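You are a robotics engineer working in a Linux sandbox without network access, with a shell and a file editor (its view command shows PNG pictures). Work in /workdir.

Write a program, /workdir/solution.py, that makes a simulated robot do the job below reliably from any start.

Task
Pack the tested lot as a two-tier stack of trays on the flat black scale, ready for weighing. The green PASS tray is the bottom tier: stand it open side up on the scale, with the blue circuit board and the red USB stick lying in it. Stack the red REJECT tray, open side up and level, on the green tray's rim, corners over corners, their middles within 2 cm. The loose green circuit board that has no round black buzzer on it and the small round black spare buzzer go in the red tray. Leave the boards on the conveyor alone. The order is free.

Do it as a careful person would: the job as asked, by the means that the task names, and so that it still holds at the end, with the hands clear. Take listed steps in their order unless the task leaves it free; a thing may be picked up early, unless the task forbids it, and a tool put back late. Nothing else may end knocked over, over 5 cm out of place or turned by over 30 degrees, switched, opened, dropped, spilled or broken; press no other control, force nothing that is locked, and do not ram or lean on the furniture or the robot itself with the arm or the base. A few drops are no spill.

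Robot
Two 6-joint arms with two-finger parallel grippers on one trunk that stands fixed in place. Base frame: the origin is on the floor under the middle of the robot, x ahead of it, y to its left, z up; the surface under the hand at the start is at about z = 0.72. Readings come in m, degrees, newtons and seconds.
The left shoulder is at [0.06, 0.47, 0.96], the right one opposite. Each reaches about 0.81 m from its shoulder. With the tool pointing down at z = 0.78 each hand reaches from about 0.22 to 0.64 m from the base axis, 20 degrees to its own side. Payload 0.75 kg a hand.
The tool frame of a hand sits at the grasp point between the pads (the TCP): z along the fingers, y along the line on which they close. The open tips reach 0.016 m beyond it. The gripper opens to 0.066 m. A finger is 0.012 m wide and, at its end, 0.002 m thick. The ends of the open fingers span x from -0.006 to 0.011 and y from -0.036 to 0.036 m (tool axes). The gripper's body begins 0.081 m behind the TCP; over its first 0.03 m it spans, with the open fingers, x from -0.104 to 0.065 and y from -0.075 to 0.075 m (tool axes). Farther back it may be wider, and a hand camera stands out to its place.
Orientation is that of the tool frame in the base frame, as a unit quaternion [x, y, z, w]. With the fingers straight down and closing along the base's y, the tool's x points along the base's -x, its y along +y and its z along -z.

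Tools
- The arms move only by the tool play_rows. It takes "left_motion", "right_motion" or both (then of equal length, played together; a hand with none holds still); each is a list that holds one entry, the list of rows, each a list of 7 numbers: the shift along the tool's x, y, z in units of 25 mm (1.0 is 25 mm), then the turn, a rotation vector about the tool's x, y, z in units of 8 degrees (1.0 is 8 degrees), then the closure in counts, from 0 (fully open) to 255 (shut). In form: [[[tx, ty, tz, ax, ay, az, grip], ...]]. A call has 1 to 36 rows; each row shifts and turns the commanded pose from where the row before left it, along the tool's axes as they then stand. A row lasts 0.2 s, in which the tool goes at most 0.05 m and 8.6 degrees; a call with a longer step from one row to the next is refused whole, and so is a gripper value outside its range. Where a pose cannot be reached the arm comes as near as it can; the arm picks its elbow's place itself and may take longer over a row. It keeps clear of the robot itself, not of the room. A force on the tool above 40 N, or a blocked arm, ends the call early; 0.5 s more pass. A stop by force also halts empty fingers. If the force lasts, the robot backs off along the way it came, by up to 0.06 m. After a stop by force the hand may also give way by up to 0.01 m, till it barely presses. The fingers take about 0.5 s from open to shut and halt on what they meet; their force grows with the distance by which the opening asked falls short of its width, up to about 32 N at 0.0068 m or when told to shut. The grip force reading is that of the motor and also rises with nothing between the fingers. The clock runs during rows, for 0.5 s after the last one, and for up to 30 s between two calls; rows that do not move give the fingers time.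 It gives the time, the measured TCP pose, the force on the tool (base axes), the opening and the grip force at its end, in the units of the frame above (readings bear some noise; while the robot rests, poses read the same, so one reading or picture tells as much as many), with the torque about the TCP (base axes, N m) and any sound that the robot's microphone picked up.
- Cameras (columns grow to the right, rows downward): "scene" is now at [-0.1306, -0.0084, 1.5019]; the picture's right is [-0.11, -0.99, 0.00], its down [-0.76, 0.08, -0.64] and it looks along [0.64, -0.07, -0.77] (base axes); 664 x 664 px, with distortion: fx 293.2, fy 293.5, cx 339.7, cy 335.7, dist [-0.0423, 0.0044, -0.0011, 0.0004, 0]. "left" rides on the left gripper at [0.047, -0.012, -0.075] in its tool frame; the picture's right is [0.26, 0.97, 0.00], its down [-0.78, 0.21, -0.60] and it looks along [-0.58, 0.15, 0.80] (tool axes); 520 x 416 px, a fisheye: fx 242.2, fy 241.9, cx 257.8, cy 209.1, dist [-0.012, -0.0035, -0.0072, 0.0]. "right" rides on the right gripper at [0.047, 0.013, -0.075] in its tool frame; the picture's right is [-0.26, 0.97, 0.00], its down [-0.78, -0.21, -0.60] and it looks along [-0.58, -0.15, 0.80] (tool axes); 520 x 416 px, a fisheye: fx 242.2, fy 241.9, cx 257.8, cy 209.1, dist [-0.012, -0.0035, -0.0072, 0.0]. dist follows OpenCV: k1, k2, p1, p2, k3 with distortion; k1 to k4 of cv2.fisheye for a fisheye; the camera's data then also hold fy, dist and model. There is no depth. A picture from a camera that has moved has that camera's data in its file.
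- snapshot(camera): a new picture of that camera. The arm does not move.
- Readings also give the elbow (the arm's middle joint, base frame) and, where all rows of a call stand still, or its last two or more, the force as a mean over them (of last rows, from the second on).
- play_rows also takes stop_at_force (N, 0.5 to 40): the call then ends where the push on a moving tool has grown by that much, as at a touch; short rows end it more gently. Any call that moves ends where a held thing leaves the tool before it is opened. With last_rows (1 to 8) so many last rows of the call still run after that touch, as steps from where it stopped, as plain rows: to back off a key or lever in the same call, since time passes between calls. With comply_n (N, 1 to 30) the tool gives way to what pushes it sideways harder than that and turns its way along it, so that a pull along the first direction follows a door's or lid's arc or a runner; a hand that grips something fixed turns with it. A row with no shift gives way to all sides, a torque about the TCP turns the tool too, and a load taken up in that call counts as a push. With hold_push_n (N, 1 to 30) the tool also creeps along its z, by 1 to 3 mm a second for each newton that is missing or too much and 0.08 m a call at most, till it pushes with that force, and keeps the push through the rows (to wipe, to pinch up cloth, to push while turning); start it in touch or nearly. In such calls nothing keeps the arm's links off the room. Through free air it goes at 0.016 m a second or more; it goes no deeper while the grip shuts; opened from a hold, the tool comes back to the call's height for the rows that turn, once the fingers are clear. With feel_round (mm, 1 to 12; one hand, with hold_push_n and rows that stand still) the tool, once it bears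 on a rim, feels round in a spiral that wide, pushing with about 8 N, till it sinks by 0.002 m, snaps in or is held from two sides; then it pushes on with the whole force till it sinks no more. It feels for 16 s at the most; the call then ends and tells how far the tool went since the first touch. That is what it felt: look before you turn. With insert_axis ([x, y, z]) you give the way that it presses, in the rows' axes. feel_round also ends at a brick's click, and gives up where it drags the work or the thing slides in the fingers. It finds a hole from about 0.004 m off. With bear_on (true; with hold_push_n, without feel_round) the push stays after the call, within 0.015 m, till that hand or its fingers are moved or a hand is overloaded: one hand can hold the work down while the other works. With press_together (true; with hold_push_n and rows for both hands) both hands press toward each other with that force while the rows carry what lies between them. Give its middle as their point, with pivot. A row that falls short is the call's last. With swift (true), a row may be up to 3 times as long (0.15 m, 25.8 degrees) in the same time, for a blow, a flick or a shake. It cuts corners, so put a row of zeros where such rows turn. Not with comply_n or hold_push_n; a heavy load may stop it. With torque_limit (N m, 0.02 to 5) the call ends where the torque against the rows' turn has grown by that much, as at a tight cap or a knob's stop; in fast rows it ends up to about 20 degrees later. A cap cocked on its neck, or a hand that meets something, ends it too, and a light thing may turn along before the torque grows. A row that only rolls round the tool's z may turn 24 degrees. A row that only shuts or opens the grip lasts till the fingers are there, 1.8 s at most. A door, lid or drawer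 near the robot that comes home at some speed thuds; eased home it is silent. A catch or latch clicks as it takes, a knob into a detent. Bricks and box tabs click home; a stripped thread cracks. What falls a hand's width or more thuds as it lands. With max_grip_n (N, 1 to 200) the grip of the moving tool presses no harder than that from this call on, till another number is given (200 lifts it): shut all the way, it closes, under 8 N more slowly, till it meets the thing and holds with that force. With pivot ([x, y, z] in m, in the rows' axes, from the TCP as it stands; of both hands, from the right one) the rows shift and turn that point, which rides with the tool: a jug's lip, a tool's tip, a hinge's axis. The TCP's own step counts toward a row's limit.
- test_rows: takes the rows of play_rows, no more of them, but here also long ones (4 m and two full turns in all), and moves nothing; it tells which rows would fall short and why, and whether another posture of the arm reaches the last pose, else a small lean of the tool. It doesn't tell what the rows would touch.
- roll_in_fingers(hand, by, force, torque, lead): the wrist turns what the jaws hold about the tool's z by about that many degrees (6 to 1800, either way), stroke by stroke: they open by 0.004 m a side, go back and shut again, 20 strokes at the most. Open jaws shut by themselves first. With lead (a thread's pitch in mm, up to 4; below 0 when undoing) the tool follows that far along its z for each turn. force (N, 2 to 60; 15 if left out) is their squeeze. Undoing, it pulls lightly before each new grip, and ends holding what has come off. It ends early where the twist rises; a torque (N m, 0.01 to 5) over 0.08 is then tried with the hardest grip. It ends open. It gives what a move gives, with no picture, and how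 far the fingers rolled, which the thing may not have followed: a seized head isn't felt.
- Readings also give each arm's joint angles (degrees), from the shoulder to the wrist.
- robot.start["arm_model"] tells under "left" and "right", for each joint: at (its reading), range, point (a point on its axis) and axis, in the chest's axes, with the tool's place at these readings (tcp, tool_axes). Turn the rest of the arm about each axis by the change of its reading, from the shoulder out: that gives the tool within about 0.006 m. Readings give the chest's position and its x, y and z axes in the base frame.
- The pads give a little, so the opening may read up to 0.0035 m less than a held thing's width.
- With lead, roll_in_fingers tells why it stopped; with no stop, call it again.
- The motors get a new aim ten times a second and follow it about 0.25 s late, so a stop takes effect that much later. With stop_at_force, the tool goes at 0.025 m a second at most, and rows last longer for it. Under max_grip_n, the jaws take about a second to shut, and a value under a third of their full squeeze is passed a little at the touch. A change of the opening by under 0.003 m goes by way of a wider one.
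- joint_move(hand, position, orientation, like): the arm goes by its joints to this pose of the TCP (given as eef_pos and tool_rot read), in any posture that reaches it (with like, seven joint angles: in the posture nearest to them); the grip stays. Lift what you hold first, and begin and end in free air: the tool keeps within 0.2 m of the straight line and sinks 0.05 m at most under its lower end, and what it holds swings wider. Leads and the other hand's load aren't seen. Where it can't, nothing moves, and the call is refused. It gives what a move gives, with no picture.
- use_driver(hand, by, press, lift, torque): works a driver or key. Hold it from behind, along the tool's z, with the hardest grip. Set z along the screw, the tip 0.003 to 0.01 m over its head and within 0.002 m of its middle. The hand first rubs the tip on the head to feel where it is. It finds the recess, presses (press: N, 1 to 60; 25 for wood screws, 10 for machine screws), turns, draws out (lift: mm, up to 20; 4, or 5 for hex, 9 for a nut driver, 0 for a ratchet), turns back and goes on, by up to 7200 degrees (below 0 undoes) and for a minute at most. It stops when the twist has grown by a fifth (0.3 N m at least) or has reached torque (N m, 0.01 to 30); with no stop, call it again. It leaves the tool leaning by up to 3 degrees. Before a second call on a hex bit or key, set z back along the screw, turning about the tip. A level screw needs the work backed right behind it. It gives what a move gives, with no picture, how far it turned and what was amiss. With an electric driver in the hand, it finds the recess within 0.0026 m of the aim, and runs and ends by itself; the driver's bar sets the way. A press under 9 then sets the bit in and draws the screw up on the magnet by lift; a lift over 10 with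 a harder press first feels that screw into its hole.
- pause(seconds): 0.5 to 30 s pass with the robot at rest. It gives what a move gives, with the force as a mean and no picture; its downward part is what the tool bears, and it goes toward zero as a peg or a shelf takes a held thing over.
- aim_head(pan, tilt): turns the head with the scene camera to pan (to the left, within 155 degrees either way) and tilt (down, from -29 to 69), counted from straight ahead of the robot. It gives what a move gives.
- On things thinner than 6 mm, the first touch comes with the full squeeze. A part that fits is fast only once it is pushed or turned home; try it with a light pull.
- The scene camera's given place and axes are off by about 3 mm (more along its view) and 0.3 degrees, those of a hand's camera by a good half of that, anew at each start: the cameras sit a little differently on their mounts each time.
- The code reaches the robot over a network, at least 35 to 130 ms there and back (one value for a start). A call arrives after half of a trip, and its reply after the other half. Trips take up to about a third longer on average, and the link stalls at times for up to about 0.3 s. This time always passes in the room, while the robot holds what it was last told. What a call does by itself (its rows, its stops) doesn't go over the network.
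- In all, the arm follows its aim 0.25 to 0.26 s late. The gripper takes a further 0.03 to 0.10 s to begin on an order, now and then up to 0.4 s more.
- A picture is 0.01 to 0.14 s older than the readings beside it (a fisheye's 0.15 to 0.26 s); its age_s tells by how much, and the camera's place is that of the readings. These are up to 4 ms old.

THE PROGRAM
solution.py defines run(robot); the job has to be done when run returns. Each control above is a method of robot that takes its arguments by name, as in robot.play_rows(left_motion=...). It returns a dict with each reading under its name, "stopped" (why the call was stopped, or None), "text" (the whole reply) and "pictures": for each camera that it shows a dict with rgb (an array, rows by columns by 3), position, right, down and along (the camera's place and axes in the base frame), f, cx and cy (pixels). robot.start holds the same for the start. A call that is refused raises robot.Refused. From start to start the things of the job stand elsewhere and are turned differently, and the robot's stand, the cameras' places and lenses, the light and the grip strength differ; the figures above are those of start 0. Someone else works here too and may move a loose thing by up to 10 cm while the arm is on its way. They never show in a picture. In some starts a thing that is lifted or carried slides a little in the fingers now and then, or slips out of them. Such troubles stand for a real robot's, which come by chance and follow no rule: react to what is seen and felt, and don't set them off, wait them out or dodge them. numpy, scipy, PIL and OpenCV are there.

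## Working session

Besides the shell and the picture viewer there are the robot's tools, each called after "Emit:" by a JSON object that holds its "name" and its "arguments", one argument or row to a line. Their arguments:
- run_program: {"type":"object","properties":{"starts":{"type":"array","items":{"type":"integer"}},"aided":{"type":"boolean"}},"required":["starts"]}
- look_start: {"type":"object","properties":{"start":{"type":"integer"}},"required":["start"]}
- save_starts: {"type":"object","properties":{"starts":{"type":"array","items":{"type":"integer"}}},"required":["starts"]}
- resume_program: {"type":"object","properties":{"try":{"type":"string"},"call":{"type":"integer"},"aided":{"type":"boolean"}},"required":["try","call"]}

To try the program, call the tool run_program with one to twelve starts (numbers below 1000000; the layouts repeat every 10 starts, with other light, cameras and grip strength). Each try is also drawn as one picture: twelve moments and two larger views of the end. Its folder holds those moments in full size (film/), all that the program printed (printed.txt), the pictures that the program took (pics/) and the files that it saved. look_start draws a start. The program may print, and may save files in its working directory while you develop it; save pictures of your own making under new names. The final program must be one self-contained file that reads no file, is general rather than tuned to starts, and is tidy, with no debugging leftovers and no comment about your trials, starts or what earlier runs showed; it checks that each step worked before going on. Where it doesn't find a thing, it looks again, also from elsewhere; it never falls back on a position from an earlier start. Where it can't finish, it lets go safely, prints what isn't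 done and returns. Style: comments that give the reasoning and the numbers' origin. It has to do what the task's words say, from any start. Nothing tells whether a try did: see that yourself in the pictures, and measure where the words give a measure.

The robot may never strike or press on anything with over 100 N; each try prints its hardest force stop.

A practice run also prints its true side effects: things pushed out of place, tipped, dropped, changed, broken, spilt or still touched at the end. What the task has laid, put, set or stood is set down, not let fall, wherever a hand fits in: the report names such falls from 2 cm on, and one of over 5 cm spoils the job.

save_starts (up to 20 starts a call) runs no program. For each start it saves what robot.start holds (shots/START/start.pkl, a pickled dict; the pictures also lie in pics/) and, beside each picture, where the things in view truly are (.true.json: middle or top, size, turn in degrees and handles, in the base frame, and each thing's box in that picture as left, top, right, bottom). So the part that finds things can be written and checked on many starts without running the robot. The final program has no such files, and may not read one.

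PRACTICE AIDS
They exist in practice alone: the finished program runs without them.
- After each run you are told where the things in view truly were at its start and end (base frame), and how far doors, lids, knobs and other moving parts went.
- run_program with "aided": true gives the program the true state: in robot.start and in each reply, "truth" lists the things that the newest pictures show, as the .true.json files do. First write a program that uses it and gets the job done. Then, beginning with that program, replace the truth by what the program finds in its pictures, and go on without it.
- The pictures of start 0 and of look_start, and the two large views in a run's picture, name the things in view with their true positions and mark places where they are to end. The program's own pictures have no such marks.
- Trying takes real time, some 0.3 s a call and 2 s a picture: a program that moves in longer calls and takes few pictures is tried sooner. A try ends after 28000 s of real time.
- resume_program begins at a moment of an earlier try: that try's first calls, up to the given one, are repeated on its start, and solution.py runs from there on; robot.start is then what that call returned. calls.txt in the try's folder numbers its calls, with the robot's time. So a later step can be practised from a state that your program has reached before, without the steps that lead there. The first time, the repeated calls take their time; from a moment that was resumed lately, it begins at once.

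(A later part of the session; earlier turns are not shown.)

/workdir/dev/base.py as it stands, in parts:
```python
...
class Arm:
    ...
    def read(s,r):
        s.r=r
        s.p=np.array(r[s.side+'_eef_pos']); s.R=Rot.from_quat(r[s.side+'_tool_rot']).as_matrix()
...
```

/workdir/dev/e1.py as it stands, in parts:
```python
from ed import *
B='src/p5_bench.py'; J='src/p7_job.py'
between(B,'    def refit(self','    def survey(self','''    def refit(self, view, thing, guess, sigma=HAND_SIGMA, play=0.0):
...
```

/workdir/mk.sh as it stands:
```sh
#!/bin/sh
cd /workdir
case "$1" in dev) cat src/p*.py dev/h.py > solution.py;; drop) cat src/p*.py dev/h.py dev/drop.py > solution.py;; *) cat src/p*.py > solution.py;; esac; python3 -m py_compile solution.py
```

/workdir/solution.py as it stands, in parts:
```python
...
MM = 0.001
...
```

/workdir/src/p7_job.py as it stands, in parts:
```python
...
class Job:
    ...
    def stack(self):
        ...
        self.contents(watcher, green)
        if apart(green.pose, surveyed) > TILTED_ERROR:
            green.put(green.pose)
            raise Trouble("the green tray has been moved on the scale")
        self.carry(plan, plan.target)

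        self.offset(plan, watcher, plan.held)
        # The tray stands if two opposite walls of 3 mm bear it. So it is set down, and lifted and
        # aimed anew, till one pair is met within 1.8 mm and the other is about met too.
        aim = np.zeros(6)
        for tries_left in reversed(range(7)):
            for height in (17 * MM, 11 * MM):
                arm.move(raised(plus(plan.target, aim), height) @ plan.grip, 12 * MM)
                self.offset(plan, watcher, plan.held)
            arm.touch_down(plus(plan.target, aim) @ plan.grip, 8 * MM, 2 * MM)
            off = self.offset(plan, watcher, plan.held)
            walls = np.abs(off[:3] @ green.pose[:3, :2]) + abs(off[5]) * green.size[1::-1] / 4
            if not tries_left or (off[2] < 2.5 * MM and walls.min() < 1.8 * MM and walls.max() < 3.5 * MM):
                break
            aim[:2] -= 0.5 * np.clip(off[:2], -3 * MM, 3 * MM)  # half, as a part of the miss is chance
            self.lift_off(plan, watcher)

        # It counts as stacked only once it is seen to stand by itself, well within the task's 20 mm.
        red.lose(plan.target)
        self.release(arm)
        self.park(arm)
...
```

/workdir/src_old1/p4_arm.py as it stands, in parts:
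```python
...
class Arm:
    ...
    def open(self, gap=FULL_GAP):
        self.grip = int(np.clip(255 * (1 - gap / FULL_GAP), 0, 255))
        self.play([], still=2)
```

```bash
cd /workdir && cat src/p5_bench.py src/p6_plan.py
```

```text
# ---------------------------------------------------------------- what stands where

# Boxes to keep out of. The robot's stand differs by 5 cm ahead and sideways, so each box is drawn
# where its fixture comes nearest. Parts may lie close to the rear ones, which are therefore shifted
# by as much as the conveyor's front is seen to stand from FRONT.
STAND_PLAY = 0.05
DECK = ((-0.2, -0.7, 0.0), (0.18, 0.7, 0.855))       # what the robot's shoulders stand on
FRAME = ((0.22, -0.62, 0.0), (0.75, -0.51, 1.11))    # the guard at the bench's right end
POST = ((0.63, -0.62, 0.0), (0.75, -0.51, 1.40))     # its far post
CONVEYOR = ((0.65, -0.55, 0.0), (0.72, 0.27, 0.815))
MACHINE = ((0.70, -0.55, 0.0), (1.00, 0.90, 0.93))   # the test station behind the conveyor
PANEL = ((0.52, 0.225, 0.0), (0.75, 0.80, 0.80))     # the controls, with their buttons
NEAR, REAR = (DECK, FRAME, POST), (CONVEYOR, MACHINE, PANEL)
FRONT = np.array([0.652, -0.166, TABLE])
# The bench between these. The boards with a buzzer ride on the conveyor, which is left out of the
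# search, so the green board that is found here is the loose one.
BENCH_MIDDLE, BENCH_SPAN = (0.45, 0.04), (0.22, 0.53)
# How far a hand's camera and the scene camera may disagree about a place. The scene camera is off
# by up to 10 mm on the bench, and a hand by up to 15 mm (measured). A tilt of the hand that has
# not been taken out adds as much again: 6 degrees (given) over the 0.25 m from which it looks.
LEVEL_ERROR, TILTED_ERROR = 25 * MM, 50 * MM


class Bench:
    """What is known of the things, and how pictures bring it up to date."""

    def __init__(self):
        self.front, self.rear = Front("conveyor's front", "blue", (740, 4, 95, 0, 95)), np.eye(4)
        self.scale = Scale("scale", "dark", (220, 170, 18, 0, 18))
        self.green = Tray("green tray", "green", (160, 120, 35, 0, 35))
        self.red = Tray("red tray", "red", (160, 120, 35, 0, 35))
        self.blue = Board("blue board", "blue", (94, 62, 12, 3.5, 5))
        self.board = Board("green board", "green", (94, 62, 12, 3.5, 5))
        # The stick's second shape is that on its narrow side, where it may land after a slip.
        self.stick = Stick("USB stick", "red", (43.5, 18, 9, 2.5, 6.5), (43.5, 9, 18, 2.5, 15.5))
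        self.buzzer = Buzzer("buzzer", "dark", (12.6, 12.6, 10, 0, 10))
        self.parts = [self.blue, self.board, self.stick, self.buzzer]
        # Large before small: each is found first, and then kept from passing for those after it.
        self.things = [self.scale, self.green, self.red] + self.parts
        # Where each thing goes. Of those that are ready, the first in this order is taken.
        self.homes = {self.buzzer: self.red, self.green: self.scale, self.stick: self.green,
                      self.blue: self.green, self.red: self.green, self.board: self.red}
        self.misses = []  # (thing, pose) where the scene camera saw a part and a hand did not get it

    def todo(self):
        return [thing for thing, home in self.homes.items() if thing.holder is not home]

    def ready(self, thing):
        """Whether its home is in place; the red tray, as a lid, also waits for what goes under it.
        Parts that lie where the stack is to be built are packed first, wherever their trays stand."""
        if self.green.holder is None and self.scale.pose is not None:
            loose = [t for t in self.parts if t.holder is None and t.pose is not None]
            on_scale = [t for t in loose if any(self.scale.covers(c, -10 * MM) for c in apply(t.pose, t.corners))]
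            if on_scale:
                return thing in on_scale
            # Up to 60 mm behind the scale, the stack would hide the buzzer and be in the hand's way.
            if thing is self.buzzer and thing in loose and self.scale.covers(thing.pose[:3, 3] - (60 * MM, 0, 0)):
                return True
        first = [self.homes[thing]] + [self.stick, self.blue] * (thing is self.red)
        return not set(first) & set(self.todo())

    def others(self, thing=None):
        """The things whose place is known, but for this one and what it holds."""
        return [t for t in self.things if t.pose is not None and (thing is None or thing not in (t, t.holder))]

    def room(self, thing):
        """What the hand that takes a thing must keep clear of."""
        return Room(self.rear, [t for t in self.others() if t is not thing])

    def spots(self, thing):
        """Where a thing may go, in its home's frame."""
        home = self.homes[thing]
        if thing is self.green:
            # The pan's middle lies 18 mm beyond the scale's, away from the tare button. 12 mm is
            # well on the pan and spares the arms some reach.
            far = np.sign(home.pose[0, 0])
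            return [flat(far * 12 * MM, 0, home.size[2], yaw) for yaw in (np.pi / 2, -np.pi / 2)]
        if thing is self.red:
            return [flat(0, 0, home.size[2], yaw) for yaw in (0, np.pi)]

        # A tray takes a board and a small part, each at its own end of the 154 x 114 mm floor.
        mate = next(t for t in self.parts if self.homes[t] is home and t is not thing)
        end = np.sign(mate.seat[0, 3]) if mate.holder is home else 0
        if isinstance(thing, Board):
            # As near the middle as 9 mm from its mate allows, and at least 7 mm from the wall.
            xs = (-23 * MM, 23 * MM)
            if end:
                near = (end * apply(mate.seat, mate.rim[0])[:, 0]).min()
                xs = [-end * np.clip(thing.size[0] / 2 + 9 * MM - near, 0, 23 * MM)]
            return [flat(x, 0, WALL, yaw) for x in xs for yaw in (0, np.pi)]
        # The right end if both are free, as far from the wall as leaves the board its room.
        end = -end or -np.sign(home.pose[1, 0])
        x, turns = (44, (90, -90)) if thing is self.stick else (41, range(0, 360, 30))
        return [flat(end * x * MM, y * MM, WALL, yaw * DEG) for y in (0, -12, 12) for yaw in turns]

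    def masked(self, view, thing):
        """The view, without what other things hide or could pass off as this one."""
        masked = copy.copy(view)
        masked.blockers = list(view.blockers)
        if isinstance(thing, (Stick, Buzzer)):
            # The panel has small red and black buttons.
            masked.blockers.append((self.rear, Solid(box(*PANEL), 15 * MM)))
        for other in self.others(thing):
            if other in self.parts and self.things.index(other) > self.things.index(thing):
                continue
            if other in self.parts or other.colour == thing.colour:
                # All of it, unless it is in the tier below the one that is looked into.
                if not (thing.holder is self.red and other.pose[2, 3] < self.red.pose[2, 3] - 10 * MM):
                    masked.blockers.append((other.pose, Solid(other.corners, 4 * MM)))
            elif isinstance(other, Tray) and not (thing.aslant or other is thing.holder or thing is self.red):
                # Only its walls, and not for what may stand on them or is known to lie between them.
                masked.blockers += [(other.pose, Solid(box(*wall), 1 * MM)) for wall in other.blocks()]
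        return masked

    def floor(self, thing, eye, point):
        """The height at which a thing stands that is seen from eye in the direction of point: in or
        on a tray, on the scale or on the bench. A part that seems less than 20 mm in on a top more
        likely lies beside it; a tray that seems 20 mm out is too wide to stand beside it."""
        for holder in (self.red, self.green, self.scale):
            if holder.pose is None or self.things.index(holder) >= self.things.index(thing):
                continue
            inside = isinstance(holder, Tray) and thing in self.parts
            z = holder.pose[2, 3] + (WALL if inside else holder.size[2])
            middle = eye + (point - eye) * (z + thing.outline_z.mean() - eye[2]) / (point[2] - eye[2])
            if holder.covers(middle, 0 if inside else -20 * MM if thing in self.parts else 20 * MM):
                return z
        return TABLE

    def floor_under(self, thing, point):
        return self.floor(thing, point + (0, 0, 1), point)

    def floors(self, thing, point):
        """The heights at which a thing may have come to lie near a point; a large one also on a rim."""
        near = point + np.array(list(itertools.product((-0.09, 0, 0.09), (-0.09, 0, 0.09), [0])))
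        rims = {tray.pose[2, 3] + tray.size[2] for tray in self.others(thing)
                if thing.aslant and isinstance(tray, Tray) and tray.covers(point, 0.06)}
        return rims | {self.floor_under(thing, p) for p in near}

    def spot(self, view, thing, middle, span, base, sigma):
        """The best fit of a thing in a view, on whatever it stands; None if there is none."""
        view = self.masked(view, thing)
        for fit in find(view, thing, middle, span, base, sigma):
            point = apply(fit.pose, (0, 0, thing.outline_z.mean()))
            z = self.floor(thing, view.place[:3, 3], point)
            if abs(z - base) > 10 * MM and not thing.aslant:
                fit = (find(view, thing, point[:2], (0.06, 0.06), z, sigma) + [fit])[0]
            # What the scene camera sees where a hand has twice got nothing is something else.
            if sigma is HAND_SIGMA or sum(t is thing and apart(T, fit.pose) < 15 * MM for t, T in self.misses) < 2:
                return fit
        return None

    def refit(self, view, thing, guess, sigma=HAND_SIGMA, least=0.6):
        """The thing's pose close to a guess, from a view that may show only a part of it; of a
        tray, the share least of what shows has to fit. The guess itself if too little is in view
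        to tell; None if the thing is not there."""
        view, tray, enough = self.masked(view, thing), isinstance(thing, Tray), min(len(thing.rim[0]) / 4, 15)
        fit = fit_outline(view, thing, guess if tray else search_near(view, thing, guess, 10 * MM)[1], sigma)
        if fit.shown < enough:
            return guess
        # A label's edge can pass for a wall's, and two walls fit at any height. So unless all of a tray
        # fits, it is sought as far round, up and down as a hand may be off. Its colour decides, or,
        # where too little of that is in view to count, the nearness to the guess.
        if tray and fit.share < 0.95:
            starts = [raised(guess, dz) for dz in np.arange(-30, 31, 10) * MM if abs(dz) < 6 * sigma[2]]
            others = [fit_outline(view, thing, search_near(view, thing, T, TILTED_ERROR)[1], sigma) for T in starts]
            fit = max([fit] + [other for other in others if other.share > 0.8 and other.count >= enough],
                      key=lambda fit: max(search_near(view, thing, fit.pose, 0, [0])[0], thing.faint) * fit.share ** 2
                      / (1 + np.sum(((fit.pose - guess)[:3, 3] / TILTED_ERROR) ** 2)))
        return fit.pose if fit.share > (least if tray else thing.least) else None

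    def stands(self, view):
        """Whether the scene camera shows the stack where a hand left it; its place is noted anew.
        Only a strip of the green tray shows; 16 mm leaves that some error within the task's 20 mm."""
        green, red = self.green, self.red
        T = self.refit(view, red, red.pose, SCENE_SIGMA)
        if T is None or apart(T, red.pose) > TILTED_ERROR:
            return False
        view, below = copy.copy(view), levelled(T @ inv(red.seat), green.pose[2, 3])
        view.blockers = view.blockers + [(T, Solid(red.corners))]
        if apart(T, search_near(view, green, below, 40 * MM, [0])[1]) > 16 * MM:
            return False
        green.put(below, green.holder)
        return True

    def survey(self, view):
        """Find the scale, the trays and all that is not yet packed in the scene camera's view.
        What is astray is left to the hands' cameras, which can tell a slant."""
        middle, span = FRONT[:2] + STAND_PLAY / 2, np.full(2, 2 * STAND_PLAY)
        score, T = search(view, self.front, middle, span, TABLE, self.front.cell, [90 * DEG])[0]
        if score > self.front.faint:
            self.rear = pose(T[:3, 3] - FRONT)
        # The fixtures are masked where they are farthest, so as to hide nothing on the bench.
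        view.blockers = [(pose((STAND_PLAY, STAND_PLAY * (fixture is PANEL), 0)), Solid(box(*fixture)))
                         for fixture in REAR]
        scale, green, red = self.scale, self.green, self.red
        if red.holder is green and not self.stands(view):
            red.lose()
        covered = red.holder is green or (red.astray and green.pose is not None and green.covers(red.pose[:3, 3], 0.08))
        for thing in self.things:
            if thing in self.parts:
                hidden = thing.holder is not None
            else:
                hidden = covered or (thing is scale and green.astray)
            if hidden or thing.astray:
                continue
            fit = self.spot(view, thing, BENCH_MIDDLE, BENCH_SPAN, TABLE, SCENE_SIGMA)
            # A tray on the scale hides its far edge, and a fit may then slide by 20 mm along the
            # rest. So the scale keeps its place, unless it shows well somewhere else.
            if thing is scale and scale.pose is not None and fit is not None and (
                    apart(fit.pose, scale.pose) < 30 * MM or fit.score < 2 * scale.faint):
                continue
            if fit is not None:
                thing.put(thing.turned_like(levelled(fit.pose), thing.pose), thing.holder)
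            elif thing.pose is not None and thing in self.parts:
                thing.lose()
        if scale.pose is None or green.pose is None or green.astray or (covered and green.holder is scale):
            return
        # Within these bounds the green tray rests firmly on the pan, clear of the tare button.
        off = minus(green.pose, scale.pose @ self.spots(green)[0])
        square = np.linalg.norm(off[:3]) < 12 * MM and abs(wrap(off[5], np.pi)) < 8 * DEG
        green.put(green.pose, scale if square else None)

    def sight(self, view, thing, middle):
        """The best fit of a thing round a point in a hand's view; None if there is none.
        Someone may have moved it by 10 cm (given), and the hand's error comes on top of that."""
        lost = thing.astray or thing.pose is None
        shapes, bases = (thing.shapes, self.floors(thing, middle)) if lost else ([thing.shape], [middle[2]])
        best, lies = None, thing.shape
        for shape, base in itertools.product(shapes, bases):
            thing.take_shape(shape)
            fit = self.spot(view, thing, middle[:2], (0.13, 0.13), base, HAND_SIGMA)
            if fit is not None and (best is None or fit.score > best.score):
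                best, lies = fit, shape
        thing.take_shape(lies)
        return best

    def see(self, arm, thing, view):
        """Look for a thing round where it should be, and tell whether it is there.
        A clear view of a tray corrects the hand's pose; any other view corrects the thing's."""
        before = thing.pose
        fit = self.sight(view, thing, before[:3, 3])
        if fit is None:
            return False
        T = thing.turned_like(fit.pose, before)
        # An uncorrected hand may be off by 6 degrees and more (given), a corrected one by about 2.
        level = tilt_of(T) < (4 if thing.aslant else 9) * DEG
        sure = fit.share > 0.85 and fit.spread[3:5].max() < 2 * DEG
        if isinstance(thing, Tray) and level and sure and not thing.astray:
            # The tray is level, so the tilt that shows is the camera's and is taken out about the camera.
            eye = view.place[:3, 3]
            known = pose(eye, levelled(T)[:3, :3] @ T[:3, :3].T) @ pose(-eye) @ T
            known = levelled(known, self.floor(thing, eye, apply(known, (0, 0, thing.outline_z.mean()))))
            # As far as the hand's own error can explain the rest, the tray is where the scene
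            # camera saw it. Beyond that it has been moved, and only its height and level are known.
            if apart(known, before) < LEVEL_ERROR and abs(minus(known, before)[5]) < 9 * DEG:
                known = levelled(before, known[2, 3])
            arm.correct(T, known)
            view.place, T = arm.hand @ arm.mount, known
        elif level:
            T = levelled(T)
        thing.put(T, thing.holder)
        if thing.astray and isinstance(thing, Board):
            thing.note_side(view)
        return True

    def lies_in(self, arm, thing, view):
        """Whether the view shows a part down in its tray, with every corner between the walls and
        under the rim; it is noted either way. One that is already packed may also be out of sight."""
        home, packed = self.homes[thing], thing.holder is not None
        thing.put(thing.pose, home)
        if self.see(arm, thing, view):
            corners = apply(thing.seat, thing.corners)
            inside = (np.abs(corners) < home.size * (0.5, 0.5, 1) + (4 * MM, 4 * MM, 0)).all()
        else:
            inside = packed and self.masked(view, thing).shows(apply(thing.pose, thing.corners)).mean() < 0.6
        if inside:
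            thing.seat, thing.astray = levelled(thing.seat, WALL), False
        else:
            thing.lose()
        return inside


# ---------------------------------------------------------------- planning
# Costs are squares of a shortfall over its scale, so that about 1 means "worth avoiding".

LOOK_HEIGHT = 90 * MM  # from this far over its grip a part shows whole between the open fingers


class Room:
    """The fixtures, the rear ones with their shift, and some things as boxes to keep clear of;
    solid counts a tray's inside too."""

    def __init__(self, shift, things, solid=False):
        boxes = [(np.eye(4), *fixture) for fixture in NEAR] + [(inv(shift), *fixture) for fixture in REAR]
        for thing in things:
            boxes += [(inv(thing.pose), *b) for b in (Thing.blocks(thing) if solid else thing.blocks())]
        self.back, self.low, self.high = (np.array(column) for column in zip(*boxes))

    def clearance(self, balls):
        """The least gap between the balls and the boxes; below 0 where they overlap."""
        local = np.einsum("bij,pj->pbi", self.back[:, :3, :3], balls[:, :3]) + self.back[:, :3, 3]
        out = np.maximum(self.low - local, local - self.high)
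        distance = np.linalg.norm(np.maximum(out, 0), axis=-1) + np.minimum(out.max(-1), 0)
        return (distance.min(1) - balls[:, 3]).min()


class Plan:
    """Which arm takes a thing, by which grip (the hand in the thing's frame), and to which spot."""

    def __init__(self, arm, thing, grip, opening, home, spot):
        self.arm, self.thing, self.grip, self.opening, self.home, self.spot = arm, thing, grip, opening, home, spot

    @property
    def target(self):
        return self.home.pose @ self.spot

    @property
    def held(self):
        """Where the thing is while the hand holds it."""
        return self.arm.hand @ inv(self.grip)


def awkwardness(arm, T, gap, room, lift):
    """The cost of having the hand at T and at lift over it, and the joint angles at T.
    These are None where it cannot be done."""
    q, over = arm.angles(T), raised(T, lift)
    high = None if q is None else arm.chain.angles(arm.as_read(over), q)
    if high is None:
        return np.inf, None
    balls = arm.balls(T, q, gap)
    fingers, body = balls[balls[:, 3] <= 10 * MM], balls[balls[:, 3] > 10 * MM]
    clear = min(room.clearance(balls), room.clearance(arm.balls(over, high, FULL_GAP)),
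                (body[:, 2] - body[:, 3]).min() - TABLE - 10 * MM)
    # The balls stand out from the body by about 10 mm, and from the fingers by 2 mm.
    if clear < -10 * MM or room.clearance(fingers) < -2 * MM:
        return np.inf, None
    strain = max(arm.chain.strain(arm.as_read(T), q), arm.chain.strain(arm.as_read(over), high))
    return strain + (max(15 * MM - clear, 0) / (5 * MM)) ** 2, q


def make_plan(bench, arms, thing, failed=()):
    """The arm, the grip and the spot that keep farthest from limits and obstacles at both ends;
    None if there are none. Upright grips come first, and grips unlike those that have failed."""
    home, room, picks, plans = bench.homes[thing], bench.room(thing), [], []
    for arm, grip, opening in itertools.product(arms, thing.grips(), thing.openings):
        cost, q = awkwardness(arm, thing.pose @ grip, opening, room, LOOK_HEIGHT)
        if q is not None:
            lean, roll = np.arccos(-grip[2, 2]), abs(grip[2, 1])
            cost += (lean / (14 * DEG)) ** 2 + roll / (3 * DEG) + (thing.openings[0] - opening) / (2 * MM)
            cost += 3 * sum(old is not None and old.arm is arm and old.thing is thing and
                            np.linalg.norm(minus(old.grip, grip)[3:]) < 40 * DEG for old in failed)
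            picks.append((cost, arm, grip, opening, q))

    for cost, arm, grip, opening, q in sorted(picks, key=lambda pick: pick[0]):
        if len(plans) > 5 and cost > sorted(p[0] for p in plans)[5]:
            break  # the far end only adds to a cost, so no later grip gets among the best six
        for spot in bench.spots(thing):
            final = home.pose @ spot @ grip
            # There the fingers are a little open, and come from over a tray's rim.
            extra, end = awkwardness(arm, final, thing.thickness[1] + 4 * MM, room, 70 * MM)
            if thing is bench.red:
                # Held by the wall on its own side, 78 mm out, it leaves the other hand room to watch.
                extra += (78 * MM - (final - home.pose)[1, 3] * np.sign(arm.chain.shoulder[1])) / (15 * MM)
            if end is not None:
                winding = 0.4 * abs(end[5] - q[5]) + 0.1 * abs(q[5])
                plans.append((cost + extra + winding, Plan(arm, thing, grip, opening, home, spot), q))

    ranked = sorted(plans, key=lambda p: p[0])
    return next((plan for _, plan, q in ranked if way(bench, plan, thing.pose, plan.target, q)), None)


def way(bench, plan, start, end, q):
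    """Hand poses that carry a thing from start to over end; None if the arm cannot follow them.
    It keeps 20 mm from what lies between and goes no higher, so that a slip is only a short fall."""
    arm, thing, grip = plan.arm, plan.thing, plan.grip
    room = Room(bench.rear, bench.others(thing), solid=True)
    # A load may hang 14 mm lower than thought: it draws the arm down, and tips by degrees in the fingers.
    under = np.column_stack([thing.rim[0] - (0, 0, 14 * MM), np.zeros(len(thing.rim[0]))])
    shape = np.vstack([under, [np.r_[apply(grip, b[:3]), b[3]] for b in hand_balls(thing.thickness[1])[:-2]]])
    for long_way in (False, True):  # the wrist's range may only allow the turn the other way round
        path = [levelled(start, TABLE)] + line(levelled(start, TABLE), levelled(end, TABLE), 22 * MM, long_way)
        lifts = np.full(len(path), 38 * MM)  # the least clears any part; 0.12 m clears the stack
        for i, T in enumerate(path):
            while lifts[i] < 0.12 and room.clearance(
                    np.column_stack([apply(raised(T, lifts[i]), shape[:, :3]), shape[:, 3]])) < 20 * MM:
                lifts[i] += 4 * MM
        lifts[0] = max(lifts[0], start[2, 3] - TABLE)
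        # The arm trails by a row (given), so a height is kept a step before and after, and then ramps off.
        steps = np.arange(len(path))
        lifts = (lifts - 18 * MM * np.maximum(np.abs(steps - steps[:, None]) - 1, 0)).max(1)
        path = [raised(T, lift) @ grip for T, lift in zip(path, lifts)]
        path = line(start @ grip, path[0], 12 * MM) + path[1:]
        if arm.chain.follow([arm.as_read(T) for T in path], q) is not None:
            return path
    return None


def vantage(bench, arm, eyes, aim, targets, like=None, beside=None):
    """A hand pose with the camera at one of eyes, best the first, that shows most of the targets.
    The hand stays turned much as in the pose like, and clear of the balls beside."""
    room, best = Room(bench.rear, bench.others(), solid=True), (np.inf, None)
    # The fingers fill the lower part of the picture, so the camera nods to put aim above its middle.
    for eye, spin, nod in itertools.product(eyes, np.arange(0, 360, 20) * DEG, np.array([10, 20, 30]) * DEG):
        along = (aim - eye) / np.linalg.norm(aim - eye)
        right = np.cross(along, (np.cos(spin), np.sin(spin), 0))
        right /= np.linalg.norm(right)
        camera = pose(eye, np.column_stack([right, np.cross(along, right), along]) @ turn(x=-nod))
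        T = camera @ inv(arm.mount)
        q = arm.angles(T)
        if q is None:
            continue
        view, balls = View(arm.lens, place=camera), arm.balls(T, q, FULL_GAP)
        view.blockers = [(T, solid) for solid in finger_solids(FULL_GAP, 5 * MM)]
        # The hand may not be corrected yet, which takes 30 mm off its room.
        clear = min(room.clearance(balls) - 30 * MM, np.inf if beside is None else between(balls, beside))
        cost = (30 * (1 - view.shows(targets).mean()) + np.linalg.norm(eye - eyes[0]) / (10 * MM)
                + arm.chain.strain(arm.as_read(T), q) + 0.3 * abs(q[5]) + (max(40 * MM - clear, 0) / (10 * MM)) ** 2)
        if like is not None:
            cost += np.linalg.norm(minus(T, like)[3:]) / (30 * DEG)
        if clear > 0 and cost < best[0]:
            best = cost, T
    if best[1] is None:
        raise Trouble("the %s hand cannot get a view" % arm.side)
    return best[1]
```

```bash
cd /workdir && python3 - <<'EOF'
p='src/p7_job.py'
s=open(p).read()
old='''        # aimed anew, till one pair is met within 1.8 mm and the other is about met too.
'''
new='''        # aimed anew, till one pair is met within 1.8 mm and the other is about met too. It may hang
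        # 3 degrees aslant in the fingers, so that its middle is still 4 mm up when its end touches.
'''
assert s.count(old)==1
s=s.replace(old,new)
old='off[2] < 2.5 * MM and walls.min()'
assert s.count(old)==1
s=s.replace(old,'off[2] < 4 * MM and walls.min()')
open(p,'w').write(s)
EOF
./mk.sh && diff solution.py dev/final_v5.py; awk 'length>120' solution.py | wc -l; cp solution.py dev/final_v6.py; cat dev/proof.py
```

```text
1700,1701c1700
<         # aimed anew, till one pair is met within 1.8 mm and the other is about met too. It may hang
<         # 3 degrees aslant in the fingers, so that its middle is still 4 mm up when its end touches.
---
>         # aimed anew, till one pair is met within 1.8 mm and the other is about met too.
1710c1709
<             if not tries_left or (off[2] < 4 * MM and walls.min() < 1.8 * MM and walls.max() < 3.5 * MM):
---
>             if not tries_left or (off[2] < 2.5 * MM and walls.min() < 1.8 * MM and walls.max() < 3.5 * MM):
0
# last look into the green tray before it is covered, and the last look into the red one
import sys,glob,json,cv2,numpy as np,os
from lib import View,white_balance
rows=[]
for d in sorted(glob.glob('/workdir/runs/%s_*'%sys.argv[1])):
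    fs=[f for f in sorted(glob.glob(d+'/pics/*.png')) if 'scene' not in f and not os.path.basename(f).startswith('000')]
    def cam(f):
        j=json.load(open(f[:-4]+'.json')); return j.get('camera',j)
    last=fs[-1]; pick=None
    for f in fs:
        im=cv2.imread(f).astype(int); b,g,r=np.moveaxis(im,-1,0)
        green=((g-r>15)&(g-b>10)).astype(np.uint8); green=cv2.morphologyEx(green,cv2.MORPH_OPEN,np.ones((3,3),np.uint8))
        n,lab,st,_=cv2.connectedComponentsWithStats(green)
        if n<2: continue
        k=1+st[1:,4].argmax()
        if st[k,4]<5000: continue
        hull=cv2.fillConvexPoly(np.zeros(green.shape,np.uint8),cv2.convexHull(np.argwhere(lab==k)[:,::-1].astype(np.int32)),1)>0
        blue=((b-(r+g)/2>18)&hull).sum(); red=((r-np.maximum(g,b)>25)&hull).sum()
        if blue>500 and red<2500: pick=(f,st[k])
    out=[]
    for f in (pick[0] if pick else fs[0],last):
        im=cv2.imread(f); im=im[0:330,70:450]; im=cv2.resize(im,None,fx=.85,fy=.85,interpolation=cv2.INTER_AREA)
        cv2.putText(im,d.split('start')[1]+' '+os.path.basename(f)[:-4],(4,14),0,.5,(0,255,255),1); out.append(im)
    rows.append(np.hstack(out))
while len(rows)%2: rows.append(rows[0]*0)
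cv2.imwrite('/workdir/v/a.png',np.vstack([np.hstack(rows[i:i+2]) for i in range(0,len(rows),2)]))
```

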